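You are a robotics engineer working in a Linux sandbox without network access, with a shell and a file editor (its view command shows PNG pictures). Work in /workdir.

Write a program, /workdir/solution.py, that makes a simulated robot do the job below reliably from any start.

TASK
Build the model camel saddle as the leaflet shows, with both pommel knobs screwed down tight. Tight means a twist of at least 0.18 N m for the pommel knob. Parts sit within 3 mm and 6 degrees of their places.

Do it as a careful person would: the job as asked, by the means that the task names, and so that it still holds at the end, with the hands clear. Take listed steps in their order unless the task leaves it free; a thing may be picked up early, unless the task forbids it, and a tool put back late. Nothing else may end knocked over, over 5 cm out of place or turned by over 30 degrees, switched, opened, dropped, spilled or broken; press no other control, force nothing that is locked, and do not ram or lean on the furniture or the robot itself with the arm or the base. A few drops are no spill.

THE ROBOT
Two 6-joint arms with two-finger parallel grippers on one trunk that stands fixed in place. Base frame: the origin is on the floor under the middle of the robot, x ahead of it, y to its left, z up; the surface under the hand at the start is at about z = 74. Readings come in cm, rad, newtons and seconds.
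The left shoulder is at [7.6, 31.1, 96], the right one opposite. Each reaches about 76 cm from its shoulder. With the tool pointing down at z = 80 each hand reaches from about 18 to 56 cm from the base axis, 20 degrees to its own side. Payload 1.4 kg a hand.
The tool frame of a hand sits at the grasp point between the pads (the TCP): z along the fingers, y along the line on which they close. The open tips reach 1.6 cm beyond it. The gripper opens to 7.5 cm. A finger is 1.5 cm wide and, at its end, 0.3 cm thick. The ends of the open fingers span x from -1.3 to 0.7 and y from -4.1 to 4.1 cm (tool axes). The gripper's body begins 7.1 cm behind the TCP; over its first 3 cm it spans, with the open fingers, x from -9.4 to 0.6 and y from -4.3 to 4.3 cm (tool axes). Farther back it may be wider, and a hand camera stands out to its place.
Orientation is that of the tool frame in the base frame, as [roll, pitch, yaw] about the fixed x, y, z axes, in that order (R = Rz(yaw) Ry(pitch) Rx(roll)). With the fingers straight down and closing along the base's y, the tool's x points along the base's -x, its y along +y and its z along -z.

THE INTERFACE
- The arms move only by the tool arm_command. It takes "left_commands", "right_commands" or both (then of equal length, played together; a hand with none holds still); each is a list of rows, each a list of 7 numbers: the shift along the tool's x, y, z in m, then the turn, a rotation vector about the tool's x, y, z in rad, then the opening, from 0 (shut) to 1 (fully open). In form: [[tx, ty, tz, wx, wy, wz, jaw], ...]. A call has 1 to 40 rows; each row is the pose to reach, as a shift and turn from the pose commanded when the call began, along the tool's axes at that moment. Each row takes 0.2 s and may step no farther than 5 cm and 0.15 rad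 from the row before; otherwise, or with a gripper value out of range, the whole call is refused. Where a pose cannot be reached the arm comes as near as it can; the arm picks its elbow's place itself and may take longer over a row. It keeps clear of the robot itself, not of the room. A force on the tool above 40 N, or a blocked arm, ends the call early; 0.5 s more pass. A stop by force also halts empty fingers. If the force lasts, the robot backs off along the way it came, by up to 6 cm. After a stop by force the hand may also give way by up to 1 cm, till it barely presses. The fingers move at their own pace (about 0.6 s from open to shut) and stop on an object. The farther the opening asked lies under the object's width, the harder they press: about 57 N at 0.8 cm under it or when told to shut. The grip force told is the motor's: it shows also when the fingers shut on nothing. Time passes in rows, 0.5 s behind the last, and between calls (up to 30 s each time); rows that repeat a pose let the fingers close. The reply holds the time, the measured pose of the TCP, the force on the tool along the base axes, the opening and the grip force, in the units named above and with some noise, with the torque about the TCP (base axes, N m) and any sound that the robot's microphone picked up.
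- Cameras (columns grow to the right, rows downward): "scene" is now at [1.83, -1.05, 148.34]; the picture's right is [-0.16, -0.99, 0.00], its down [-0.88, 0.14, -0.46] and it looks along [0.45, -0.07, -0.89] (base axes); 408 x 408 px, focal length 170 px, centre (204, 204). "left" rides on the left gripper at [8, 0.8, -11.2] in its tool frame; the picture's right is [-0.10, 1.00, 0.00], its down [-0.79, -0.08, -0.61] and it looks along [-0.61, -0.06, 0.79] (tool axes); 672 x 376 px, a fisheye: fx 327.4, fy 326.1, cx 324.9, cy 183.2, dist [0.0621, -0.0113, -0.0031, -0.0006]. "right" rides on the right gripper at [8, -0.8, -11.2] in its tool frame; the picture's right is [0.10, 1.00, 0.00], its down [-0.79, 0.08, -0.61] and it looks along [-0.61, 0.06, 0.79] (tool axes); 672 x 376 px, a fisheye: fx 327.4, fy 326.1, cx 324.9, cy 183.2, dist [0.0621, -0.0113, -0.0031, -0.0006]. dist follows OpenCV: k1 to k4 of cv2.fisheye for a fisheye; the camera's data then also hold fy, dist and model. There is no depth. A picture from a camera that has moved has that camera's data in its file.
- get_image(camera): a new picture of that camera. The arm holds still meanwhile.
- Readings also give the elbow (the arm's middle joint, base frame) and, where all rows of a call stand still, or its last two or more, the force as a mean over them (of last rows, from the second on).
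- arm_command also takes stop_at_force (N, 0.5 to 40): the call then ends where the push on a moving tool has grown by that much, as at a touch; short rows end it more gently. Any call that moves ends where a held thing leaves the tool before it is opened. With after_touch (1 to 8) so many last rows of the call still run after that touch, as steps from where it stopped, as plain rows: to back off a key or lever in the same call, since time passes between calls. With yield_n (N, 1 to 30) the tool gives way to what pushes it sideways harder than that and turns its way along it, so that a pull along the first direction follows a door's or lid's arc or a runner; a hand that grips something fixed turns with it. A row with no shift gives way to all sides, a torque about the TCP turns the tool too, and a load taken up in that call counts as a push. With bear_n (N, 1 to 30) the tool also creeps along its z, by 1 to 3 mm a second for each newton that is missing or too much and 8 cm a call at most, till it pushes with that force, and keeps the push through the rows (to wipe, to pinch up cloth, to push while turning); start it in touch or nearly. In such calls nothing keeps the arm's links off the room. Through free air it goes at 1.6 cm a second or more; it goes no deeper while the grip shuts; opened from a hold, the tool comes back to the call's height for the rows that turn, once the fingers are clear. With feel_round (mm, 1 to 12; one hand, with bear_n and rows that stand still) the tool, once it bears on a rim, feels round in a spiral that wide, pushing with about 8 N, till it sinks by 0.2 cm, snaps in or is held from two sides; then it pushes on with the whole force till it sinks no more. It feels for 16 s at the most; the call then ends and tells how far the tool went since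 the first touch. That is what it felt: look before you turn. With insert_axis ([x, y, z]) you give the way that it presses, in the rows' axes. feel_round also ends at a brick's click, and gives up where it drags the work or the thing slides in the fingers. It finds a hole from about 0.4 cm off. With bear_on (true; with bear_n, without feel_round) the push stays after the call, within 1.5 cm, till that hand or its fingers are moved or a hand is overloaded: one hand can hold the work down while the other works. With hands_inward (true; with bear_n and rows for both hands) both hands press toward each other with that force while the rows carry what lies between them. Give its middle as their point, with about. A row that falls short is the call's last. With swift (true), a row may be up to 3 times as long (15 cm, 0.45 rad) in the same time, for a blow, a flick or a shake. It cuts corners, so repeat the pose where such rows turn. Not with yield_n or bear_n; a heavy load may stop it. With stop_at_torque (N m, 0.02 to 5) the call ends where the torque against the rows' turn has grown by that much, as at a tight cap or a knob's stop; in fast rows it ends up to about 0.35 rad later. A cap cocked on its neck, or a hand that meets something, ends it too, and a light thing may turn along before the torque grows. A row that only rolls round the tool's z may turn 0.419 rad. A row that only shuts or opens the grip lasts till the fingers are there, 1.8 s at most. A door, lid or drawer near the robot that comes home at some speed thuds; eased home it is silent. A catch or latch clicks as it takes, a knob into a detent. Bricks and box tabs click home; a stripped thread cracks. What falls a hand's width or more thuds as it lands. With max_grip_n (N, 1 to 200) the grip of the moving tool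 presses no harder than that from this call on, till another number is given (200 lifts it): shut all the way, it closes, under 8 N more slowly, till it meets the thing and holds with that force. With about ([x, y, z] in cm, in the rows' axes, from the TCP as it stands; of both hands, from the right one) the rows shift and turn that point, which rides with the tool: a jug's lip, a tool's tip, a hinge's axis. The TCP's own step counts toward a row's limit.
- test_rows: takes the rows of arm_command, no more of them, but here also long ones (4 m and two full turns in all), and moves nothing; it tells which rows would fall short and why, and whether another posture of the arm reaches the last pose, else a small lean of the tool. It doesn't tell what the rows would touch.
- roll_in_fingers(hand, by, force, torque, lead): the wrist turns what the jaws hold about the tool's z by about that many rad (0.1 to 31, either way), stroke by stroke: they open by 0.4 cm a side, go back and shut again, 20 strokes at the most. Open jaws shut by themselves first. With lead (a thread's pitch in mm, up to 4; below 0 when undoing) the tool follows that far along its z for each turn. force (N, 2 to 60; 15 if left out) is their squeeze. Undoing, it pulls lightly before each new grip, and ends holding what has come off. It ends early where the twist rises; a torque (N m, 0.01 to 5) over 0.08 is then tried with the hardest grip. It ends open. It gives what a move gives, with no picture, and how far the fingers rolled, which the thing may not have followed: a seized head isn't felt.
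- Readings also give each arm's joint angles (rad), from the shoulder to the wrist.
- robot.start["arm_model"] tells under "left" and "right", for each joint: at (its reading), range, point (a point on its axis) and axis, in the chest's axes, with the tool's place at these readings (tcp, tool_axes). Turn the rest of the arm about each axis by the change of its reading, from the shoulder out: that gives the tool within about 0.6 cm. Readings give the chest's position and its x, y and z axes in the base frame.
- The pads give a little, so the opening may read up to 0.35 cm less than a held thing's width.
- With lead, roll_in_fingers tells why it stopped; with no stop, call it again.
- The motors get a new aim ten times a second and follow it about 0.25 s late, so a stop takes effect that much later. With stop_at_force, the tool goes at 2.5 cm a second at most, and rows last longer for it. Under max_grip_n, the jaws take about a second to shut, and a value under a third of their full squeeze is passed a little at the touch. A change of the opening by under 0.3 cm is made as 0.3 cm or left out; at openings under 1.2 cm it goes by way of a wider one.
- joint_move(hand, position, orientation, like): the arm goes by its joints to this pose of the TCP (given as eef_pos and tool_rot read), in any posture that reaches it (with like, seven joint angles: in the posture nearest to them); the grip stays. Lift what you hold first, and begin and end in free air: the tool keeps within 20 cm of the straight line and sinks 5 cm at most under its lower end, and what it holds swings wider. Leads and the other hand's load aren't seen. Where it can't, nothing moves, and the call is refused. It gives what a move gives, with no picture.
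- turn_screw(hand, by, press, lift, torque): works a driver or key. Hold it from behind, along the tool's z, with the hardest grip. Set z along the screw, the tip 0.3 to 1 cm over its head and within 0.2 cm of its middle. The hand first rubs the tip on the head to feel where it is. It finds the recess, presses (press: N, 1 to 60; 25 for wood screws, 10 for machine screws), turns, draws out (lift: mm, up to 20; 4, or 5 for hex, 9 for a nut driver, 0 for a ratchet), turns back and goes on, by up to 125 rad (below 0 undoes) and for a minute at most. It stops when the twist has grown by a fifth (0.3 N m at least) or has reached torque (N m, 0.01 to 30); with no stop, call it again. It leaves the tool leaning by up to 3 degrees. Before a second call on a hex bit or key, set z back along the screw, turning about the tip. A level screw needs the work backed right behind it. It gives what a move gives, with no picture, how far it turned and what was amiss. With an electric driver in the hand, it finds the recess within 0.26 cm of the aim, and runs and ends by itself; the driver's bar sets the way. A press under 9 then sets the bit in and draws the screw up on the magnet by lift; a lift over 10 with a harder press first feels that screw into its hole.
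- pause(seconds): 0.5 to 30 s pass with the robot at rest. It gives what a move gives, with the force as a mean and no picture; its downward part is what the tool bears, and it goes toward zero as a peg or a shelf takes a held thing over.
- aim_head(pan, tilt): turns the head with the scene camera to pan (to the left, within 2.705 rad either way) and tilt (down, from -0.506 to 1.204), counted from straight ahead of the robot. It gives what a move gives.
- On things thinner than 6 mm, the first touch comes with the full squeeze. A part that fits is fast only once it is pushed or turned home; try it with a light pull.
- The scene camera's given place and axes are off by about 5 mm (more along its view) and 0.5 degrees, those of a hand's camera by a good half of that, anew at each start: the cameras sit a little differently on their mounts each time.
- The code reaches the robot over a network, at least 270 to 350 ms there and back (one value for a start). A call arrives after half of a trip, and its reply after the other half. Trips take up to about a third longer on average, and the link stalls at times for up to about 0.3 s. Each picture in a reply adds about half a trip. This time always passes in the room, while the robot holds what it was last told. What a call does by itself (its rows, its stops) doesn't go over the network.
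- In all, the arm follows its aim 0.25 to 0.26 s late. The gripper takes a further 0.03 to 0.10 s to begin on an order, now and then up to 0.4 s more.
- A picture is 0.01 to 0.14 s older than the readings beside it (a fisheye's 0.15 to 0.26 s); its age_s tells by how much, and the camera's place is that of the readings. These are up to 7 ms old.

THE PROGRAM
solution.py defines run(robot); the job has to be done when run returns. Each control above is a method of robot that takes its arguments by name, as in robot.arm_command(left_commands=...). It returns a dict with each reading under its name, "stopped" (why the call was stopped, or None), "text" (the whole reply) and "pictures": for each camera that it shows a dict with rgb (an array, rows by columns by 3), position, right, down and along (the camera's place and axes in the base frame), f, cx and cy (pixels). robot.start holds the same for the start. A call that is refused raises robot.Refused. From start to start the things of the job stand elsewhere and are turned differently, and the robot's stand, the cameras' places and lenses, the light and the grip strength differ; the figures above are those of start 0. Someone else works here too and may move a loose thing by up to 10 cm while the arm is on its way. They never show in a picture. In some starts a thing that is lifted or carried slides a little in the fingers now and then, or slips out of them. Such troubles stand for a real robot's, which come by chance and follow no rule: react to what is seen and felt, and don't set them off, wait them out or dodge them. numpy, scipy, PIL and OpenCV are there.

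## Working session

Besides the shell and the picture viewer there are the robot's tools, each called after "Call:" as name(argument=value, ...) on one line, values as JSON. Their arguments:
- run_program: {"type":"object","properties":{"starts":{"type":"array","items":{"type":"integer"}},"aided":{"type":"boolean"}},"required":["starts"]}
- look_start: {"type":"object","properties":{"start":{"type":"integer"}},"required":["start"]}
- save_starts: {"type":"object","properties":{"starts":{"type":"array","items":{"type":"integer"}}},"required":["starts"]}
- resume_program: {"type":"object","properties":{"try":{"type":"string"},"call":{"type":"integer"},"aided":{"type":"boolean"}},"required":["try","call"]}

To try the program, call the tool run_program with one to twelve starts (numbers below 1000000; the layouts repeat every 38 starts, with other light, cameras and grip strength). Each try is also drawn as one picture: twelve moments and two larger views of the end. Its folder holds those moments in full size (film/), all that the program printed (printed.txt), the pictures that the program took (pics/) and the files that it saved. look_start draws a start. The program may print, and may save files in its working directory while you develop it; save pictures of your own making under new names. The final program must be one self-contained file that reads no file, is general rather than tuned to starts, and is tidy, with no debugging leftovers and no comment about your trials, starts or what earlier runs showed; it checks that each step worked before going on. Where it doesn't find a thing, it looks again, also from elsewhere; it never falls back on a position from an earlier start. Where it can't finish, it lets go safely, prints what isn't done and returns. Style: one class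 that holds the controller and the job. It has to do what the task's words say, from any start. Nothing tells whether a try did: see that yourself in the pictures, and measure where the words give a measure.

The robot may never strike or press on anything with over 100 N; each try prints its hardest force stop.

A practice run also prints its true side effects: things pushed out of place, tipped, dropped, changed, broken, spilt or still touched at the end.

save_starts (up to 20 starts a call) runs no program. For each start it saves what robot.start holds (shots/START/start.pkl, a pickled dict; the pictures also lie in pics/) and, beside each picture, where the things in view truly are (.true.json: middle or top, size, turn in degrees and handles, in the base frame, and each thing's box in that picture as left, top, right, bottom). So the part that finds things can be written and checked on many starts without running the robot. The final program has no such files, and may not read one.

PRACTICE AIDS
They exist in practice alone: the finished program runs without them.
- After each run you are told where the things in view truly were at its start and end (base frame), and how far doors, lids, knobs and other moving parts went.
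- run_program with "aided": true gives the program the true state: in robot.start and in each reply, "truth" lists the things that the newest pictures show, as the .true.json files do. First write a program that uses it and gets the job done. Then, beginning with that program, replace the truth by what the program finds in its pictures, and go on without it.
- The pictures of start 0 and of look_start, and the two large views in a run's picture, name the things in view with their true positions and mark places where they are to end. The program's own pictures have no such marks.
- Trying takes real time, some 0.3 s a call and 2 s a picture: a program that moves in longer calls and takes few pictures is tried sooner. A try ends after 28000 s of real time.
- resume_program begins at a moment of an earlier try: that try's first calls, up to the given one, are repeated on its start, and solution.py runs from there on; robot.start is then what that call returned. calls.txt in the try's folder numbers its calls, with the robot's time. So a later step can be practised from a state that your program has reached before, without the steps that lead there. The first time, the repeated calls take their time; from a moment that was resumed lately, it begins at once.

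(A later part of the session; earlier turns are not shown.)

```bash
cd /workdir && cat src/3_arm.py src/4_cam.py src/5_fit.py
```

```text
# ---------------------------------------------------------------- the arm

UPPER_ARM, FOREARM, CRANK, WRIST = 26.4, np.hypot(24.5, 6), np.arctan2(6, 24.5), 7.4
HAND = np.array([4.4, 0, 16.63])
LOWEST = np.array([-2.5, -1.536, 0.035, -1.536, -1.536, -2.059])
HIGHEST = np.array([2.5, 2.059, 3.054, 1.536, 1.536, 2.059])
FULL_OPENING = 7.5


def shoulder_of(side):
    return np.array([6.0, 30.0 * side, 96.0])


def links_of(side, joints):
    """The elbow, the two wrist joints and the tool's axes."""
    swing, lift, bend, nod, tilt, roll = joints
    angles = np.array([lift, lift + bend - CRANK, lift + bend + nod])
    lengths = np.array([UPPER_ARM, FOREARM, WRIST])
    out, up = 2 + np.cumsum(lengths * np.sin(angles)), np.cumsum(lengths * np.cos(angles))
    points = shoulder_of(side) + np.array([out * np.cos(swing), out * np.sin(swing), up]).T
    return points, rz(swing) @ ry(angles[2] - np.pi) @ rx(tilt) @ rz(roll) @ DOWN


def tool_of(side, joints):
    points, R = links_of(side, joints)
    return pose(points[2] + R @ HAND, R)


def joints_of(side, T):
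    """Joint angles for one or many tool poses; the elbow is straight where a pose is too far."""
    x, y, z = np.moveaxis(T[..., :3, 3] - T[..., :3, :3] @ HAND - shoulder_of(side), -1, 0)
    swing = np.arctan2(y, x)
    c, s = np.cos(swing)[..., None], np.sin(swing)[..., None]
    first, second, third = np.moveaxis(T[..., :3, :3] @ DOWN, -2, 0)
    first, second = c * first + s * second, c * second - s * first
    lean = np.arctan2(first[..., 2], third[..., 2])
    out, up = np.hypot(x, y) - 2 + WRIST * np.sin(lean), z + WRIST * np.cos(lean)
    elbow = np.arccos(np.clip((out ** 2 + up ** 2 - UPPER_ARM ** 2 - FOREARM ** 2) / (2 * UPPER_ARM * FOREARM), -1, 1))
    lift = np.arctan2(out, up) - np.arctan2(FOREARM * np.sin(elbow), UPPER_ARM + FOREARM * np.cos(elbow))
    return np.stack([swing, lift, elbow + CRANK, lean + np.pi - lift - elbow - CRANK,
                     -np.arcsin(np.clip(second[..., 2], -1, 1)), np.arctan2(second[..., 0], second[..., 1])], -1)


def slack(joints):
    """How far the joints are from their limits and the elbow from being stretched."""
    return np.minimum(np.minimum(joints - LOWEST, HIGHEST - joints).min(-1), joints[..., 2] - CRANK - 0.35)


def finger_shape():
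    """One finger, its pad at y = 0."""
    levels = [[(x, y, z) for x in (front, back) for y in (0, thickness)] for z, front, back, thickness in
              ((1.53, 0.63, -0.61, 0.26), (-1.39, 0.82, -2.71, 0.63), (-5.0, 0.88, -5.02, 2.07))]
    form = shape([solid(levels[0] + levels[1], np.pi), solid(levels[1] + levels[2], np.pi)],
                 hidden=[box([-4.25, 1.3, -6.05], [10.3, 2.6, 2.1])], spacing=0.15)
    form.length[form.P[:, 2] < -4.3] = 0
    return form


FINGER = finger_shape()
PALM = box([-4.2, 0, -8.6], [10.8, 9.0, 3.2])
HAND_BODY = [PALM, box([-4.4, 0, -16], [7.4, 7.4, 12]),
             solid([(x, 2.3 * s, z) for s in BOTH
                    for x, z in ((10.6, -14), (10, -11.3), (7.2, -9.4), (-1, -10), (-1, -17))])]
BEAM = cloud_of([box([9, 0, 85], [18, 96, 15])], 2.5)


def finger_poses(width):
    return [pose([0, s * width / 2, 0], np.diag([1, s, 1])) for s in BOTH]


def hand_solids(width, load=()):
    """The planes and corners of the hand's solids in the tool's axes; `load` lists the held (shape, pose)."""
    parts = [(piece, T) for piece in FINGER.solids for T in finger_poses(width)]
    parts += [(piece, np.eye(4)) for piece in HAND_BODY] + [(form.hull, T) for form, T in load]
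    corners = [apply(T, piece.corners) for piece, T in parts]
    return Record(planes=[piece.planes @ inv(T) for piece, T in parts], corners=np.vstack(corners),
                  boxes=[(points.min(0), points.max(0)) for points in corners])


def clearance(links, tool, hand, cloud, enough):
    """The arm's distance from the cloud and from the table, up to `enough`."""
    R, tip = tool[:3, :3], tool[:3, 3]
    room = min(enough, (hand.corners @ R[2]).min() + tip[2] - TABLE + 0.3)
    local = (cloud - tip) @ R
    local = local[((local > hand.corners.min(0) - room) & (local < hand.corners.max(0) + room)).all(1)]
    for planes, (low, high) in zip(hand.planes, hand.boxes):
        near = local[((local > low - room) & (local < high + room)).all(1)]
        if len(near):
            room = min(room, (near @ planes[:, :3].T + planes[:, 3]).max(1).min())
    high = cloud[cloud[:, 2] > links[:, 2].min() - 5 - room]
    for a, b, radius in ((links[0], links[1], 5.0), (links[1], links[2], 4.2)):
        if len(high):
            along = np.clip((high - a) @ (b - a) / ((b - a) @ (b - a)), 0, 1)
            room = min(room, norm(high - a - along[:, None] * (b - a), axis=1).min() - radius)
    return room


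def arm_cloud(side, joints, hand):
    """Points on an arm and its hand, for the other arm to keep away from."""
    links, R = links_of(side, joints)
    spine = np.vstack([np.linspace(links[0], links[1], 9), links[2]])
    skin = (spine[:, None] + 4.5 * np.vstack([np.eye(3), -np.eye(3)])).reshape(-1, 3)
    return np.vstack([skin] + [apply(tool_of(side, joints), np.stack(np.meshgrid(*np.linspace(low, high, 4).T), -1))
                               .reshape(-1, 3) for low, high in hand.boxes])


def joint_path(side, corners, step, turn_step):
    """Joint angles along the straight ways between the corners, in steps of limited length and turn."""
    path = []
    for a, b in zip(corners, corners[1:]):
        poses = [tool_of(side, joints) for joints in np.linspace(a, b, 6)]
        gaps = np.array([gap(A, B) for A, B in zip(poses, poses[1:])]).max(0) * 5
        path += list(np.linspace(a, b, int(max(gaps[0] / step, gaps[1] / turn_step)) + 2)[1:])
    return path
# ---------------------------------------------------------------- pictures

GREY = np.float32([0.25, 0.3, 0.45])


def make_view(picture):
    """A picture with its lens and its stated camera pose."""
    axes = np.array([picture["right"], picture["down"], picture["along"]], float).T
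    rgb = np.ascontiguousarray(picture["rgb"])
    focal = np.array([picture["f"], picture.get("fy", picture["f"])], float)
    bend = np.array(picture["dist"], float) if picture.get("model") == "fisheye" else None
    return Record(rgb=rgb, colours=rgb.astype(np.float32), focal=focal, bend=bend,
                  centre=np.array([picture["cx"], picture["cy"]], float), size=np.array(rgb.shape[1::-1]),
                  T=pose(picture["position"], Rotation.from_matrix(axes).as_matrix()), blind=None)


def bent(angle, k):
    a2 = angle * angle
    return angle * (1 + a2 * (k[0] + a2 * (k[1] + a2 * (k[2] + a2 * k[3]))))


def project(view, points):
    """Pixels of points given in the camera's axes."""
    if view.bend is None:
        return points[..., :2] / np.maximum(points[..., 2:], 1e-3) * view.focal + view.centre
    r = np.maximum(norm(points[..., :2], axis=-1, keepdims=True), 1e-9)
    angle = np.minimum(np.arctan2(r, points[..., 2:]), 1.3)
    return points[..., :2] / r * bent(angle, view.bend) * view.focal + view.centre


def rays_of(view, pixels):
    """Unit rays, in the camera's axes, through the pixels."""
    xy = (np.asarray(pixels, float) - view.centre) / view.focal
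    if view.bend is None:
        return unit(np.concatenate([xy, np.ones_like(xy[..., :1])], -1))
    r = np.maximum(norm(xy, axis=-1, keepdims=True), 1e-9)
    table = np.linspace(0, 1.3, 400)
    angle = np.interp(r, bent(table, view.bend), table)
    return np.concatenate([xy / r * np.sin(angle), np.cos(angle)], -1)


def usable(view, pixels, border=3):
    inside = ((pixels > border) & (pixels < view.size - 1 - border)).all(-1)
    if view.blind is not None:
        at = np.clip(np.rint(pixels), 0, view.size - 1).astype(int)
        inside &= ~view.blind[at[..., 1], at[..., 0]]
    return inside


def lookup(image, pixels):
    count = pixels.size // 2
    grid = np.resize(pixels.astype(np.float32), (count // 512 + 1, 512, 2))
    values = cv2.remap(image, grid, None, cv2.INTER_LINEAR, borderMode=cv2.BORDER_REPLICATE)
    return values.reshape(-1, *image.shape[2:])[:count].reshape(pixels.shape[:-1] + image.shape[2:])


def visible_edges(view, form, T, others=(), most=500):
    """The edge points of a shape that the view shows.

    The normals point away from the shape or onto a top face; `sign` is 1 where that side has to be the brighter one.
    """
    eye = view.T[:3, 3]
    to_eye = unit(apply(inv(T), eye) - form.P)
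    f1, f2 = (form.N1 * to_eye).sum(1), (form.N2 * to_eye).sum(1)
    outline = (f1 > 0) != (f2 > 0)
    index = np.flatnonzero(outline | (form.kind > 0) & (f1 > 0.08) & (f2 > 0.08) | (form.kind == 2) & (f1 > 0.08))
    to_camera = inv(view.T) @ T
    pixels = project(view, apply(to_camera, form.P[index]))
    index = index[usable(view, pixels)]
    index = index[np.linspace(0, len(index), min(len(index), 2 * most), endpoint=False).astype(int)]
    out = unit(np.cross(form.along[index], to_eye[index]))
    out *= np.sign((out * (form.N1[index] + form.N2[index])).sum(1, keepdims=True) + 1e-9)
    N1, N2 = form.N1[index], form.N2[index]
    lit = (form.kind[index] == 2) | ~outline[index] & (np.maximum(N1[:, 2], N2[:, 2]) > 0.9)
    out[lit] = -np.where(N1[:, 2:] > 0.9, N2, N1)[lit]
    bodies = [(form, T), *others]
    lifted = form.P[index] + 0.03 * unit(N1 + N2) + 0.03 * out * outline[index, None]
    hit = first_hit(eye, apply(T, lifted), bodies)
    seen = hit > 0.998
    index, out, lit, hit = index[seen], out[seen], lit[seen], hit[seen]
    sign = (lit | outline[index] & np.isinf(hit)).astype(float)
    P = form.P[index]
    pixels = project(view, apply(to_camera, P))
    step = (project(view, apply(to_camera, P + 0.01 * form.along[index])) - pixels) * 100
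    normal = unit(step[:, ::-1] * [1, -1])
    side = ((project(view, apply(to_camera, P + 0.01 * out)) - pixels) * normal).sum(1, keepdims=True)
    weight = np.clip(norm(step, axis=1) * form.length[index] / 4, 0, 1)
    weight *= np.where(sign > 0, 1.0, np.where(outline[index], 0.6, 0.4))
    return Record(index=index, P=P, pixels=pixels, normal=normal * np.sign(side + 1e-12), sign=sign, weight=weight)


def edge_candidates(view, edges, reach):
    """Up to four steps of colour along each edge point's normal: their offsets and strengths (0 to 1)."""
    offsets = np.arange(-reach - 1.5, reach + 2)
    across = edges.normal[:, None, None] * offsets[None, :, None, None]
    along = (edges.normal[:, ::-1] * [1, -1])[:, None, None] * np.array([-1.5, 0, 1.5])[None, None, :, None]
    profile = lookup(view.colours, edges.pixels[:, None, None] + across + along).mean(2)
    change = np.diff(profile, axis=1)
    steep = norm(change, axis=2)
    steep *= (edges.sign[:, None] == 0) | (change @ GREY > 0)
    contrast = norm(np.diff(np.log(profile + 25), axis=1), axis=2)[:, 1:-1] / np.sqrt(3)
    left, mid, right = steep[:, :-2], steep[:, 1:-1], steep[:, 2:]
    peak = np.where((mid >= left) & (mid > right), contrast, 0)
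    place = offsets[1:-2] + 0.5 + 0.5 * (right - left) / np.maximum(2 * mid - left - right, 1e-6)
    best = np.argsort(-peak, axis=1)[:, :4]
    place, peak = np.take_along_axis(place, best, 1), np.take_along_axis(peak, best, 1)
    place[peak == 0] = 0
    peak *= usable(view, edges.pixels[:, None] + edges.normal[:, None] * place[..., None])
    return place, peak ** 2 / (peak ** 2 + 0.07 ** 2)


def hidden_by_hand(view, mount, width):
    """The pixels of a hand camera that the fingers and the palm cover."""
    mask = np.zeros(view.rgb.shape[:2], np.uint8)
    parts = [(piece, T) for piece in FINGER.solids for T in finger_poses(width)]
    parts += [(box([-4, 0, -7.9], [11.2, width + 3.6, 1.4]), np.eye(4)), (box([-4, 0, -9.2], [10, 7, 2.8]), np.eye(4))]
    for piece, T in parts:
        points = np.vstack([np.linspace(a, b, 6) for a, b, *_ in piece.edges])
        cv2.fillConvexPoly(mask, cv2.convexHull(np.int32(project(view, apply(inv(mount) @ T, points)))), 1)
    return cv2.dilate(mask, np.ones((7, 7), np.uint8)) > 0
def freedom(*sigmas):
    """Columns that span a body's possible shifts and turns, in its own axes, one sigma each."""
    return np.diag(sigmas)[:, np.array(sigmas) > 0]


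def adjoint(T):
    """Carries a small shift and turn from the axes of T to the axes that T is given in."""
    R, p = T[:3, :3], T[:3, 3]
    return np.block([[R, np.cross(p, R.T).T], [np.zeros((3, 3)), R]])


def fit_edges(view, movers, camera, others=(), reaches=(8, 4, 2), start=0.0):
    """Moves bodies and camera till the bodies' edges lie on those in the picture.

    A mover is (shape, pose, span). A span, like `camera`, turns the common state (one sigma a unit)
    into a shift and turn in the body's own axes. Returns the state, its covariance, the poses,
    and for each mover the amount of edge in view and the amount found, by direction.
    """
    spans = [mover[2] for mover in movers] + [camera]
    origins = [mover[1] for mover in movers] + [view.T]
    state = np.zeros(camera.shape[1]) + start
    view = Record(**vars(view))

    def placed():
        return [T @ twist(span @ state) for T, span in zip(origins, spans)]

    for reach in reaches:
        *poses, view.T = placed()
        bodies = [(mover[0], T) for mover, T in zip(movers, poses)]
        found = {}
        for i, (form, T) in enumerate(bodies):
            edges = visible_edges(view, form, T, bodies[:i] + bodies[i + 1:] + list(others))
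            if len(edges.P):
                found[i] = (edges, *edge_candidates(view, edges, reach))
        for width in np.geomspace(reach * 0.6, max(reach * 0.25, 0.7), 4):
            *poses, view.T = placed()
            H, g = np.eye(len(state)), -state
            hits, amounts = np.zeros((2, len(movers), 2, 2))
            for i, (edges, place, strength) in found.items():
                to_camera = inv(view.T) @ poses[i]
                X = apply(to_camera, edges.P)
                pixels = project(view, X)
                slope = ((project(view, X + 0.01 * np.eye(3)[:, None]) - pixels) * edges.normal).sum(-1).T * 100
                miss = place - ((pixels - edges.pixels) * edges.normal).sum(1, keepdims=True)
                belief = strength * np.exp(-0.5 * (miss / width) ** 2)
                weight = belief / (belief.sum(1, keepdims=True) + 0.15) * edges.weight[:, None] / (2 * width) ** 2
                own = slope @ to_camera[:3, :3]
                J = np.c_[own, np.cross(edges.P, own)] @ spans[i] - np.c_[slope, np.cross(X, slope)] @ camera
                H += J.T @ (J * weight.sum(1, keepdims=True))
                g = g + J.T @ (weight * miss).sum(1)
                facing = edges.normal * np.sqrt(edges.weight)[:, None]
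                amounts[i] = facing.T @ facing
                hits[i] = facing.T @ (facing * (strength * np.exp(-0.5 * miss ** 2)).max(1, keepdims=True))
            state += np.linalg.solve(H, g)
    *poses, eye = placed()
    return Record(state=state, spread=inv(H), cost=state @ state, poses=poses, camera=eye, hits=hits, amounts=amounts,
                  **vars(tally(hits, amounts)))


def tally(hits, amounts):
    """The amount of edge in view and the share of it that was found, in all and in the worst direction."""
    hits, amounts = hits.sum(0), amounts.sum(0) + 1e-6 * np.eye(2)
    return Record(amount=amounts.trace(), share=hits.trace() / amounts.trace(),
                  worst=np.linalg.eigvals(inv(amounts) @ hits).real.min())


def fit_one(view, form, T, span, others=(), reaches=(8, 4, 2)):
    """Fits one body while the camera stays."""
    return fit_edges(view, [(form, T, span)], 0 * span, others, reaches)


def scan_edges(view, bodies, shifts, blur, others=()):
    """For each shift of the bodies, how well their outline runs along steps of brightness in the picture."""
    seen = [visible_edges(view, *body, bodies[:i] + bodies[i + 1:] + list(others), most=60)
            for i, body in enumerate(bodies)]
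    points = np.vstack([apply(T, edges.P) for (_, T), edges in zip(bodies, seen)])
    normal, sign, weight = (np.concatenate([getattr(edges, name) for edges in seen])
                            for name in ("normal", "sign", "weight"))
    if not weight.any():
        return np.zeros(len(shifts))
    grey = cv2.GaussianBlur(np.log(view.colours @ GREY + 25), (0, 0), blur)
    slopes = np.dstack(np.gradient(grey)[::-1]) * 2.5 * np.hypot(blur, 0.8)
    pixels = project(view, apply(inv(view.T), points + shifts[:, None]))
    step = (lookup(slopes, pixels) * normal).sum(-1)
    step = np.where(sign > 0, step, 0.6 * np.abs(step))
    return np.where(usable(view, pixels), step / (np.abs(step) + 0.25), 0.15) @ weight / weight.sum()


def search_edges(view, bodies, main, span, turns=(0.0,), others=(), keep=3):
    """The likeliest motions of the bodies within a level shift of `span` and the turns about the main one."""
    middle = bodies[main][1][:3, 3]
    per_pixel = norm(view.T[:3, 3] - middle) / view.focal[0]
    step = max(span / 10, 1.2 * per_pixel)
    line = np.arange(-int(span / step), int(span / step) + 1) * step
    shifts = np.array([[x, y, 0] for x in line for y in line])
    spins = [pose(middle, rz(angle)) @ pose(-middle) for angle in turns]
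    scores = np.array([scan_edges(view, [(form, spin @ T) for form, T in bodies], shifts, 0.6 * step / per_pixel, others)
                       for spin in spins])
    best = []
    for _ in range(keep):
        i, j = np.unravel_index(scores.argmax(), scores.shape)
        best.append(pose(shifts[j]) @ spins[i])
        scores[max(i - 1, 0):i + 2, norm(shifts - shifts[j], axis=1) < 2.5 * step] = -np.inf
    return best


def state_for(view, mover, camera, motion):
    """The smallest state that shows the mover as if it had made the level motion."""
    _, T, span = mover
    relative = span - adjoint(inv(T) @ view.T) @ camera
    across = np.linalg.svd(apply(inv(T), view.T[:3, 3])[None])[2][1:]
    rows = np.block([[across, np.zeros((2, 3))], [np.zeros(3), T[2, :3]]])
    return np.linalg.pinv(rows @ relative) @ rows @ untwist(inv(T) @ motion @ T)
```

```bash
cd /workdir && sed -n 1,330p src/7_job.py
```

```text
# ---------------------------------------------------------------- the job

# The tool's true pose differs from its reading by a shift and a turn in the axes before the last joint.
# Their sigmas: for a constant, for a slope along each joint and for a part that holds only nearby.
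USUAL_JOINTS = np.array([0, 0.5, 1.6, 1.0, 0, 0])
ERROR_SIGMA = np.ravel([[0.35, 0.35, 0.55] + [rad(2.2)] * 3, [0.35, 0.7, 0.35] + [rad(0.7)] * 3]
                       + [[0.35] * 3 + [rad(0.7)] * 3] * 4 + [[0.15] * 3 + [rad(0.7)] * 3, [0.12] * 3 + [rad(0.25)] * 3])
BACKLASH = np.array([0.08] * 3 + [rad(0.15)] * 3)
FRICTION = rad([0.08, 0.42, 0.22, 0.32, 0.12, 0.12])
MIN_SLACK = 0.06
MIN_ROOM = 0.4
PICK_RISE = 3.2
TRIES = np.array([[0, 0, 0], [0, 0, 0], [0.25, 0, 0], [-0.25, 0, 0], [0, 0.2, 0], [0, -0.2, 0], [0.5, 0, 0], [-0.5, 0, 0]])
FOOTPRINT = box([0, 0, 10], [25, 15.2, 20])


class SaddleBuilder:
    """Moves the arms by what the cameras show and builds the saddle step by step."""

    def __init__(self, robot):
        self.robot = robot
        self.random = np.random.default_rng(0)
        self.arms = [Record(name=name, side=side, jaw=1.0, load=None, hold=None, errors=0 * ERROR_SIGMA,
                            spread=np.diag(ERROR_SIGMA ** 2), seen_at=USUAL_JOINTS, lead=np.zeros(6), sag=np.zeros(6))
                     for name, side in (("left", 1), ("right", -1))]
        self.note(robot.start)
        for arm in self.arms:
            arm.mount = arm.stated_mount = inv(arm.read) @ make_view(robot.start["pictures"][arm.name]).T
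        self.things = []
        self.frame = None

    # ------------------------------------------------------------ readings and plain moves

    def note(self, reply):
        for arm in self.arms:
            R = Rotation.from_euler("xyz", reply[arm.name + "_tool_rot"]).as_matrix()
            arm.read = pose(reply[arm.name + "_eef_pos"], R)
            arm.width = reply[arm.name + "_width"]
        return reply

    def error_terms(self, arm, joints):
        nearness = np.exp(-(norm(joints - arm.seen_at, axis=-1, keepdims=True) / 0.6) ** 2)
        return np.concatenate([np.ones_like(nearness), joints - USUAL_JOINTS, nearness], -1)

    def error_at(self, arm, read):
        """The true pose of the tool in the axes of its reading, for one or many readings."""
        joints = joints_of(arm.side, read)
        error = self.error_terms(arm, joints) @ arm.errors.reshape(-1, 6)
        roll = poses_of(0, joints[..., 5:] * UP)
        return roll @ poses_of(error[..., :3], error[..., 3:]) @ np.swapaxes(roll, -1, -2)

    def tool(self, arm):
        return arm.read @ self.error_at(arm, arm.read)

    def as_read(self, arm, T, rounds=3):
        """What the readings tell when the tool truly is at T."""
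        read = T
        for _ in range(rounds):
            read = T @ inv(self.error_at(arm, read))
        return read

    def joints(self, arm, T=None, rounds=3):
        """The joints' readings now, or with the tool at T."""
        return joints_of(arm.side, arm.read if T is None else self.as_read(arm, T, rounds))

    def send(self, arm, path, touch=False):
        """Plays a path of joint readings. The command leads each joint by its sag and by its friction."""
        start = self.joints(arm)
        origin = tool_of(arm.side, start + arm.lead)
        lead, commands = arm.lead, []
        for before, joints in zip([start, start, *path], [start, *path]):
            lead = np.clip(lead + 4 * (joints - before), arm.sag - FRICTION, arm.sag + FRICTION)
            commands.append(tool_of(arm.side, joints + lead))
        for first in range(0, len(commands), 20):
            chunk = commands[first:first + 20]
            rows = [[*(untwist(inv(origin) @ T) * [0.01, 0.01, 0.01, 1, 1, 1]), arm.jaw] for T in chunk]
            reply = self.note(self.robot.arm_command(**{arm.name + "_commands": rows}))
            origin = chunk[-1]
            if reply["stopped"]:
                arm.lead = arm.sag
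                raise RuntimeError("the arm was stopped: " + str(reply["stopped"]))
        arm.lead = path[-1] + lead - self.joints(arm)
        if not touch:
            arm.sag = np.clip(arm.sag, arm.lead - FRICTION, arm.lead + FRICTION)
        return reply

    def glide(self, arm, T, step=1.5, touch=False):
        """One straight move of the tool to T, with time to settle."""
        goal = self.as_read(arm, T)
        distance, angle = gap(arm.read, goal)
        count = int(max(distance / step, angle / 0.09)) + 1
        poses = np.array([between(arm.read, goal, min(i / count, 1)) for i in range(1, count + 4)])
        return self.send(arm, joints_of(arm.side, poses), touch)

    def move(self, arm, T, step=1.5):
        """A straight move through free air, repeated where it falls short."""
        for _ in range(3):
            self.glide(arm, T, step)
            distance, angle = gap(self.tool(arm), T)
            if distance + 6 * angle < 0.6:
                return
            if distance > 2:
                break
        raise RuntimeError("the hand does not get to its place")

    def set_jaw(self, arm, width):
        arm.jaw = float(np.clip(width / FULL_OPENING, 0, 1))
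        self.send(arm, [self.joints(arm)] * 2, touch=True)

    # ------------------------------------------------------------ what is where

    def add(self, sort, T, base=None, doubt=1.0):
        self.things.append(Record(tag=object(), kind=sort, T=T, base=base, doubt=doubt))
        return self.things[-1]

    def group(self, thing):
        """The thing and all that it carries."""
        return [thing] + [part for other in self.things if other.base is thing for part in self.group(other)]

    def root(self, thing):
        return self.root(thing.base) if thing.base else thing

    def standing(self):
        """The things that stand on the table."""
        held = [arm.load for arm in self.arms]
        return [thing for thing in self.things if not (thing.base or thing in held or thing.kind is LEAFLET)]

    def shift(self, thing, T):
        motion = T @ inv(thing.T)
        for member in self.group(thing):
            member.T = motion @ member.T

    def bodies(self, without=()):
        """The (shape, pose) of all things, held ones where the hands now are."""
        for arm in self.arms:
            if arm.load:
                self.shift(arm.load, self.tool(arm) @ arm.hold)
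        return [(thing.kind.form, thing.T) for thing in self.things if thing not in without]

    def hand(self, arm):
        load = [(part.kind.form, arm.hold @ inv(arm.load.T) @ part.T) for part in self.carried(arm)]
        return hand_solids(arm.width if arm.load else max(arm.width, arm.jaw * FULL_OPENING), load)

    def carried(self, arm):
        return self.group(arm.load) if arm.load else []

    def cloud(self, without=()):
        return np.vstack([BEAM] + [apply(T, form.cloud) for form, T in self.bodies(without)])

    # ------------------------------------------------------------ looking

    def picture(self, camera):
        return make_view(self.robot.get_image(camera=camera)["pictures"][camera])

    def calibrate(self, arm):
        """Finds how the camera sits on the hand from the fingers' outline against the table."""
        span = freedom(0.17, 0.2, 0.35, 0.004, 0.004, 0.004)
        for width, reaches in ((FULL_OPENING, (14, 8, 4, 2)), (4.5, (6, 3, 2))):
            self.set_jaw(arm, width)
            view = self.picture(arm.name)
            view.T = arm.mount
            fit = fit_edges(view, [(FINGER, T, 0 * span) for T in finger_poses(arm.width)], span, reaches=reaches)
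            arm.mount, span = fit.camera, span @ np.linalg.cholesky(fit.spread)

    def hand_view(self, arm):
        """A new picture from the hand, with the camera where the arm is believed to hold it."""
        view = self.picture(arm.name)
        arm.read = view.T @ inv(arm.stated_mount)
        joints = self.joints(arm)
        fade = np.r_[np.ones(len(ERROR_SIGMA) - 6), self.error_terms(arm, joints)[-1] * np.ones(6)]
        arm.errors = arm.errors * fade
        arm.spread = arm.spread * np.outer(fade, fade) + np.diag((1 - fade ** 2) * ERROR_SIGMA ** 2)
        arm.spread[-6:, -6:] += np.diag(BACKLASH ** 2)
        arm.seen_at = joints
        view.T = self.tool(arm) @ arm.mount
        view.blind = hidden_by_hand(view, arm.mount, arm.width)
        view.arm = arm
        return view

    def camera_span(self, arm):
        """Six directions in which the arm's errors may lie: how they move the camera and change the errors."""
        terms = np.kron(self.error_terms(arm, arm.seen_at), np.eye(6))
        root = np.linalg.cholesky(terms @ arm.spread @ terms.T)
        return adjoint(inv(arm.mount) @ pose(R=rz(arm.seen_at[5]))) @ root, arm.spread @ terms.T @ inv(root).T

    def match(self, view, things, search=0.0):
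        """Fits loose things, with what they carry, and the arm's errors to a hand picture.

        Notes for each whether it was seen: None where too little of it is in view.
        """
        arm = view.arm
        camera, gain = self.camera_span(arm)
        parts = [part for thing in things for part in self.group(thing)]
        blocks = [camera] + [freedom(0.04, 0.04, 0, 0, 0, 0.004) if part.base else
                             freedom(part.doubt, part.doubt, 0, 0, 0, part.doubt / 12) for part in parts]
        ends = np.cumsum([block.shape[1] for block in blocks])
        camera, *spans = [np.pad(block, ((0, 0), (end - block.shape[1], ends[-1] - end)))
                          for block, end in zip(blocks, ends)]
        for part, span in zip(parts, spans):
            span[5] *= not part.kind.round
            if part.base:
                span += adjoint(inv(part.T) @ part.base.T) @ spans[parts.index(part.base)]
        movers = [(part.kind.form, part.T, span) for part, span in zip(parts, spans)]
        others = self.bodies(parts)
        reaches = (12, 6, 3, 2) if search else (6, 3, 2)
        fits = [fit_edges(view, movers, camera, others, reaches)]
        if search and fits[0].amount > 8 and fits[0].worst < 0.6:
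            main = int(np.argmax(np.trace(fits[0].amounts, axis1=1, axis2=2)))
            for motion in search_edges(view, [mover[:2] for mover in movers], main, search, (-0.07, 0.0, 0.07), others):
                start = state_for(view, movers[main], camera, motion)
                fits.append(fit_edges(view, movers, camera, others, reaches, start))
        fit = max(fits, key=lambda f: f.share + f.worst - f.cost / 300 - (f.amount < 0.5 * fits[0].amount))
        self.last_fit = fit
        for thing in things:
            own = [self.root(part) is thing for part in parts]
            found = thing.found = tally(fit.hits[own], fit.amounts[own])
            thing.seen = None if found.amount < (8 if thing.kind.round else 40) else bool(
                found.share > 0.47 and found.worst > 0.38)
        good = [thing for thing in things if thing.seen]
        if good and any(thing.seen is False for thing in things):
            self.match(view, good, search)
        elif good:
            arm.errors = arm.errors + gain @ fit.state[:6]
            arm.spread = arm.spread - gain @ (np.eye(6) - fit.spread[:6, :6]) @ gain.T
            view.T = self.tool(arm) @ arm.mount
            for part, T in zip(parts, fit.poses):
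                if self.root(part).seen:
                    part.T, part.doubt = T, 0.12

    def look(self, arm, thing, search=0.0):
        """Corrects the arm and the things in view by a picture, and makes sure that the thing is there."""
        view = self.hand_view(arm)
        root = self.root(thing)
        self.match(view, self.standing(), search)
        if root.seen is False:
            root.doubt = 1.0
            self.match(view, [root], 2.5)
        if root.seen is False:
            raise RuntimeError(f"the {root.kind.name} is not where it was")
        view.seen = root.seen
        return view

    def measure_hold(self, view):
        """Measures how the load sits between the pads: where it was last seen, or else where it has slid to."""
        arm, thing = view.arm, view.arm.load
        members = self.carried(arm)
        others = self.bodies(members)
        tool = self.tool(arm)
        span = freedom(0.4, 0.04, 0.4, 0.004, 0.04 if thing.kind in (ARCH, FRAME) else 0.006, 0.02 if thing.kind is ARCH else 0.006)
        poses = [tool @ arm.taken @ inv(thing.T) @ part.T for part in members]
        movers = [(part.kind.form, T, adjoint(inv(T) @ tool) @ span) for part, T in zip(members, poses)]
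        fit = fit_edges(view, movers, 0 * span, others, (5, 3, 2), arm.slide)
        if not arm.slide.any() or fit.share + fit.worst < arm.grade - 0.15:
            starts = [arm.slide + [x, 0, z, 0, 0, 0] for x in (-1.2, 0, 1.2) for z in (-1.2, 0, 1.2)]
            fit = max([fit] + [fit_edges(view, movers, 0 * span, others, (10, 5, 3, 2), start) for start in starts],
                      key=lambda f: f.share + f.worst - f.cost / 200 + 0.08 * (f is fit))
        self.last_fit = fit
        if fit.share < 0.35:
            raise RuntimeError(f"the {thing.kind.name} is not seen in the hand")
        arm.hold, arm.slide, arm.grade = inv(tool) @ fit.poses[0], fit.state, fit.share + fit.worst

    # ------------------------------------------------------------ planning

    def reach_cost(self, arm, tools, rise):
        """For tool poses with a straight way up by `rise`: 0 with joints to spare, infinite out of reach."""
        spare = np.inf
        for height in (-0.3, rise):
            joints = self.joints(arm, raised(tools, height), 1)
            spare = np.minimum(spare, slack(joints))
        return np.where(spare > MIN_SLACK, 4 * np.maximum(0.3 - spare, 0) + 0.1 * np.abs(joints[..., 5]), np.inf)

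    def best_turn(self, arm, sort, T, grasp, rise, cloud):
        """Of the ways to hold a thing at T that look alike: (cost, the tool in the thing's axes)."""
        holds = sort.turns @ grasp
        costs = self.reach_cost(arm, T @ holds, rise)
        hand = hand_solids(self.opening(sort))
        best = (np.inf, None)
        for i in np.argsort(costs):
            if costs[i] >= best[0]:
                break
            room = 1.5
            for height in np.arange(0, rise + 1, 1.5):
                tool = raised(T @ holds[i], min(height, rise))
                room = clearance(links_of(arm.side, joints_of(arm.side, tool))[0], tool, hand, cloud, room)
            if room > MIN_ROOM and costs[i] + 1.5 - room < best[0]:
                best = (costs[i] + 1.5 - room, holds[i])
        return best

    @staticmethod
    def opening(sort):
        return min(sort.width + 2.4, FULL_OPENING)

    def plan(self, thing, targets, upright=False, source=None):
        """The best arm and grasp to take a thing to one of the targets, or None."""
        sort = thing.kind
        source = thing.T if source is None else source
        around = self.cloud(self.group(thing))
        own = np.vstack([apply(inv(thing.T) @ part.T, part.kind.form.cloud) for part in self.group(thing)])
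        best = Record(cost=np.inf)
        for cost, grasp in sort.grasps[:1] if upright else sort.grasps:
            for arm in self.arms:
                if arm.load or cost >= best.cost:
                    continue
                first, take = self.best_turn(arm, sort, source, grasp, PICK_RISE, np.vstack([around, apply(source, own)]))
                for target in targets:
                    if cost + first < best.cost:
                        rise = sort.clear + 1 if target[2, 3] > TABLE + 0.5 else 2.5
                        second, give = self.best_turn(arm, sort, target, grasp, rise,
                                                      np.vstack([around, apply(target, own)]))
                        if cost + first + second < best.cost:
                            best = Record(cost=cost + first + second, arm=arm, thing=thing, take=take,
                                          target=target @ give @ inv(take))
        return best if best.cost < np.inf else None

    def routes(self, start, goal):
        """Corner lists from start to goal: the straight way, then ever longer detours, mostly upward."""
        routes = []
        for size in np.linspace(0.1, 1, 120):
            corners = [end + size * (self.random.normal(0, 0.22, 6) + [0, -0.6 * self.random.random(), 0, 0, 0, 0])
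                       for end in (start, goal)]
            if self.random.random() < 0.4:
                corners = [np.mean(corners, 0)]
            if slack(np.array(corners)).min() > 0.1:
                routes.append([start, *corners, goal])
        return [[start, goal]] + sorted(routes, key=lambda r: norm(np.diff(r, axis=0) * [2, 2, 2, 1, 1, 0.5], axis=1).sum())

    def room(self, arm, joints, hand, cloud, enough):
        """The tool's place at these readings, and the arm's distance from the cloud."""
        links, R = links_of(arm.side, joints)
        read = pose(links[2] + R @ HAND, R)
```

```bash
cd /workdir && sed -n 331,571p src/7_job.py
```

```text
        tool = read @ self.error_at(arm, read)
        return tool[:3, 3], clearance(links, tool, hand, cloud, enough)

    def travel(self, arm, goal):
        """Takes the arm to the joint angles by a way that keeps clear of everything known."""
        other = self.arms[arm.side > 0]
        start, hand = self.joints(arm), self.hand(arm)
        cloud = np.vstack([self.cloud(self.carried(arm)), arm_cloud(other.side, self.joints(other), self.hand(other))])
        ends = [self.room(arm, joints, hand, cloud, 5) for joints in (start, goal)]
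        if ends[1][1] < 0.2 or slack(goal) < 0:
            raise RuntimeError("the hand's goal is blocked or out of reach")

        def free(joints, margin):
            place, room = self.room(arm, joints, hand, cloud, margin)
            return room >= min(margin, *(least - 0.2 + 0.05 * margin * norm(place - end) for end, least in ends))

        routes = self.routes(start, goal)
        for margin in (5, 2.5, 1.2):
            for corners in routes:
                if all(free(joints, margin) for joints in corners[1:-1]) and all(
                        free(joints, margin) for joints in self.random.permutation(joint_path(arm.side, corners, 1.5, 0.1))):
                    return self.send(arm, joint_path(arm.side, corners, 3, 0.1) + [goal, goal])
        raise RuntimeError("there is no free way for the arm")

    def park(self, arm):
        goal = np.array([1.2 * arm.side, 0, 1.7, 1.2, 0, 0])
        if norm(self.joints(arm) - goal) > 0.2:
            self.travel(arm, goal)

    def approach(self, arm, thing, goal):
        """Brings the hand to goal(), near the thing, after a look at it from a safe distance."""
        self.park(self.arms[arm.side > 0])
        hand, cloud = self.hand(arm), self.cloud(self.carried(arm))
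        back = unit(goal()[:3, 0] * [1, 1, 0])
        stands = []
        for up in (0, 2, 4, 6):
            for away in (-3, 0, 3, 6, 9):
                joints = self.joints(arm, pose(up * UP + away * back) @ goal())
                if slack(joints) > 0.03:
                    stands.append((self.room(arm, joints, hand, cloud, 4)[1] + 0.1 * up - 0.12 * abs(away - 3), joints))
        if not stands:
            raise RuntimeError(f"the {thing.kind.name} is out of reach")
        self.travel(arm, max(stands, key=lambda stand: stand[0])[1])
        for other in self.standing():
            other.doubt = max(other.doubt, 0.3)
        view = self.look(arm, thing, search=2.5)
        if arm.load:
            self.measure_hold(view)
        self.travel(arm, self.joints(arm, goal()))
        return self.look(arm, thing, search=1.5)

    # ------------------------------------------------------------ handling

    def come_down(self, arm, thing, goal, heights, within, lever=0.0):
        """Goes down by steps over goal(), which follows the thing as it is seen.

        Joints that keep their direction lag steadily, so each step makes up for the miss of the last.
        At the end the point `lever` under the tool is within the given distance of its line.
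        """
        for i, height in enumerate([*heights, *[heights[-1]] * 4]):
            self.glide(arm, raised(goal(), height), 0.5)
            view = self.look(arm, thing)
            if not view.seen:
                raise RuntimeError(f"the {thing.kind.name} is not in view")
            if arm.load and i < len(heights):
                self.measure_hold(view)
            point = goal()[:3, 3] + (height - lever) * UP
            miss = apply(self.tool(arm) @ inv(raised(goal(), height)), point) - point
            if i >= len(heights) - 1 and norm(miss * [1, 1, 0.4]) + 4 * gap(self.tool(arm), goal())[1] < within:
                break

    def pick(self, arm, thing, take):
        sort = thing.kind
        self.set_jaw(arm, self.opening(sort))
        self.approach(arm, thing, lambda: raised(thing.T @ take, PICK_RISE))
        self.come_down(arm, thing, lambda: thing.T @ take, (PICK_RISE - 0.7, 1.2, 0.4, 0), 0.15)
        self.set_jaw(arm, 0)
        if abs(arm.width - sort.width) > 0.4:
            raise RuntimeError(f"the fingers missed the {sort.name}")
        slip = untwist(inv(take) @ inv(thing.T) @ self.tool(arm)) * [1, 0, 1, 0, 1, sort is ARCH]
        arm.load, thing.base = thing, None
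        arm.hold = arm.taken = inv(take @ twist(slip))
        arm.slide = np.zeros(6)
        self.move(arm, raised(self.tool(arm), PICK_RISE), 0.7)
        self.measure_hold(self.hand_view(arm))

    def let_go(self, arm, base, rise):
        thing = arm.load
        self.bodies()
        arm.load, thing.base = None, base
        self.set_jaw(arm, self.opening(thing.kind))
        self.move(arm, raised(self.tool(arm), rise))

    def set_down(self, arm, target):
        """Stands the load on the table."""
        thing = arm.load
        self.travel(arm, self.joints(arm, raised(target @ inv(arm.hold), 2.5)))
        view = self.hand_view(arm)
        self.match(view, self.standing(), 1.5)
        self.measure_hold(view)
        self.move(arm, raised(target @ inv(arm.hold), 0.8))
        self.glide(arm, raised(target @ inv(arm.hold), -0.4), 0.25, touch=True)
        self.let_go(arm, None, PICK_RISE)
        self.shift(thing, target)
        thing.doubt = 0.6
        self.look(arm, thing, search=1.5)

    def insert(self, arm, base, local):
        """Fits the load at the pose `local` in the axes of `base`."""
        thing, sort = arm.load, arm.load.kind
        aside = np.zeros(3)

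        def goal():
            return base.T @ local @ pose(aside) @ inv(arm.hold)

        def lower(height, step):
            """Goes down and tells how high above its seat the load has stayed."""
            self.glide(arm, raised(goal(), height), step, touch=True)
            self.measure_hold(self.look(arm, base))
            return (self.tool(arm) @ arm.hold - base.T @ local)[2, 3]

        top = max(sort.clear + 1, sort.entry + 2.2)
        self.measure_hold(self.approach(arm, base, lambda: raised(goal(), top)))
        for aside in TRIES:
            self.come_down(arm, base, goal, sort.entry + np.array([1.8, 1.1, 0.65, 0.3]), 0.13, inv(arm.hold)[2, 3])
            if sort is KNOB:
                return self.screw(arm, base, local)
            if lower(sort.entry - 1.3, 0.2) < sort.entry - 0.6 and any(lower(-0.6, 0.3) < 0.45 for _ in range(2)):
                break
            self.move(arm, raised(self.tool(arm), goal()[2, 3] + top - self.tool(arm)[2, 3]), 0.7)
        else:
            raise RuntimeError(f"the {sort.name} does not go in")
        self.let_go(arm, self.frame, PICK_RISE + 1)
        thing.T = base.T @ local
        self.look(arm, base)

    def screw(self, arm, base, local):
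        thing = arm.load
        self.glide(arm, raised(base.T @ local, 0.8) @ inv(arm.hold), 0.15, touch=True)
        self.look(arm, base)
        for _ in range(3):
            reply = self.note(self.robot.roll_in_fingers(hand=arm.name, by=12, force=20, torque=0.25, lead=2))
            print(reply["text"])
            self.hand_view(arm)
        self.let_go(arm, self.frame, PICK_RISE)
        thing.T = base.T @ local
        self.look(arm, base)

    def carry(self, plan):
        self.pick(plan.arm, plan.thing, plan.take)
        self.set_down(plan.arm, plan.target)

    def ferry(self, thing, targets, upright):
        """Takes a part to a free spot on the table from which an arm can fit it."""
        cloud = self.cloud([thing])
        spots = [pose([x, y, TABLE], rz(angle)) for x in range(24, 50, 4) for y in range(-40, 41, 4)
                 for angle in ((0,) if thing.kind.round else rad([0, 45, 90, 135]))]
        for spot in sorted(spots, key=lambda T: norm(T[:3, 3] - thing.T[:3, 3]) + norm(T[:3, 3] - targets[0][:3, 3]) / 2):
            if -depth_in(thing.kind.form.hull, apply(inv(spot), cloud)).max() > 4:
                onward = self.plan(thing, targets, upright, spot)
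                plan = onward and onward.cost < 2.5 and self.plan(thing, [spot])
                if plan:
                    return self.carry(plan)
        raise RuntimeError(f"no arm can bring the {thing.kind.name}")

    # ------------------------------------------------------------ the frame's place

    def free_slots(self, sort, slots):
        fitted = [thing for thing in self.group(self.frame) if thing.kind is sort]
        return [slot for slot in slots
                if all(norm((self.frame.T @ slot - thing.T)[:3, 3]) > 3 for thing in fitted)]

    def loose(self, sort):
        return [thing for thing in self.things if thing.kind is sort and self.root(thing) is not self.frame]

    def site_costs(self, sites):
        """How hard the steps still to do are to reach with the frame at each of the sites."""
        total = np.zeros(len(sites))
        cloud = self.cloud()
        for sort, slots in STEPS:
            for thing, slot in zip(self.loose(sort), self.free_slots(sort, slots)):
                costs = np.full(len(sites), 20.0)
                for cost, grasp in sort.grasps[:1] if sort is KNOB else sort.grasps:
                    for arm in self.arms:
                        first = self.best_turn(arm, sort, thing.T, grasp, PICK_RISE, cloud)[0]
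                        first = first if thing.base else min(first, 2)
                        if cost + first < 8:
                            tools = (sites @ slot)[:, None] @ sort.turns[::max(len(sort.turns) // 4, 1)] @ grasp
                            costs = np.minimum(costs, cost + first + self.reach_cost(arm, tools, sort.clear + 1).min(1))
                total += costs
        return total

    def place_frame(self):
        """Moves the frame to where the arms reach it well, unless it stands so."""
        sites = np.array([self.frame.T] + [pose([x, y, TABLE], rz(rad(angle))) for x in range(28, 48, 2)
                                           for y in range(-18, 19, 3) for angle in range(0, 180, 15)])
        cloud = self.cloud(self.group(self.frame))
        rooms = np.array([-depth_in(FOOTPRINT, apply(inv(site), cloud)).max() for site in sites])
        usable_sites = (rooms > 2) & np.array([apply(site, FOOTPRINT.corners)[:, 0].min() > 22 for site in sites])
        usable_sites[0] = True
        sites, rooms = sites[usable_sites], rooms[usable_sites]
        costs = self.site_costs(sites) + 0.5 * np.maximum(5 - rooms, 0)
        costs[1:] += 1.5
        for i in np.argsort(costs)[:20]:
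            if i == 0:
                return
            plan = self.plan(self.frame, [sites[i]])
            if plan:
                return self.carry(plan)

    # ------------------------------------------------------------ the job

    def fit_next(self, sort, slots):
        targets = [self.frame.T @ slot for slot in self.free_slots(sort, slots)]
        plans = [plan for plan in (self.plan(thing, targets, sort is KNOB) for thing in self.loose(sort)) if plan]
        if not plans:
            return self.ferry(self.loose(sort)[0], targets, sort is KNOB)
        plan = min(plans, key=lambda p: p.cost)
        base = self.frame
        if sort.round:
            base = min((part for part in self.group(self.frame) if part.kind is ARCH),
                       key=lambda arch: norm((arch.T - plan.target)[:2, 3]))
        local = inv(base.T) @ plan.target
        if sort.round:
            local[:2, 3] = 0
        self.pick(plan.arm, plan.thing, plan.take)
        self.insert(plan.arm, base, local)

    def build(self):
        self.survey()
        if len(self.group(self.frame)) == 1:
            self.place_frame()
        for sort, slots in STEPS:
            while self.free_slots(sort, slots):
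                self.fit_next(sort, slots)
        for arm in self.arms:
            self.park(arm)


def run(robot):
    SaddleBuilder(robot).build()
```

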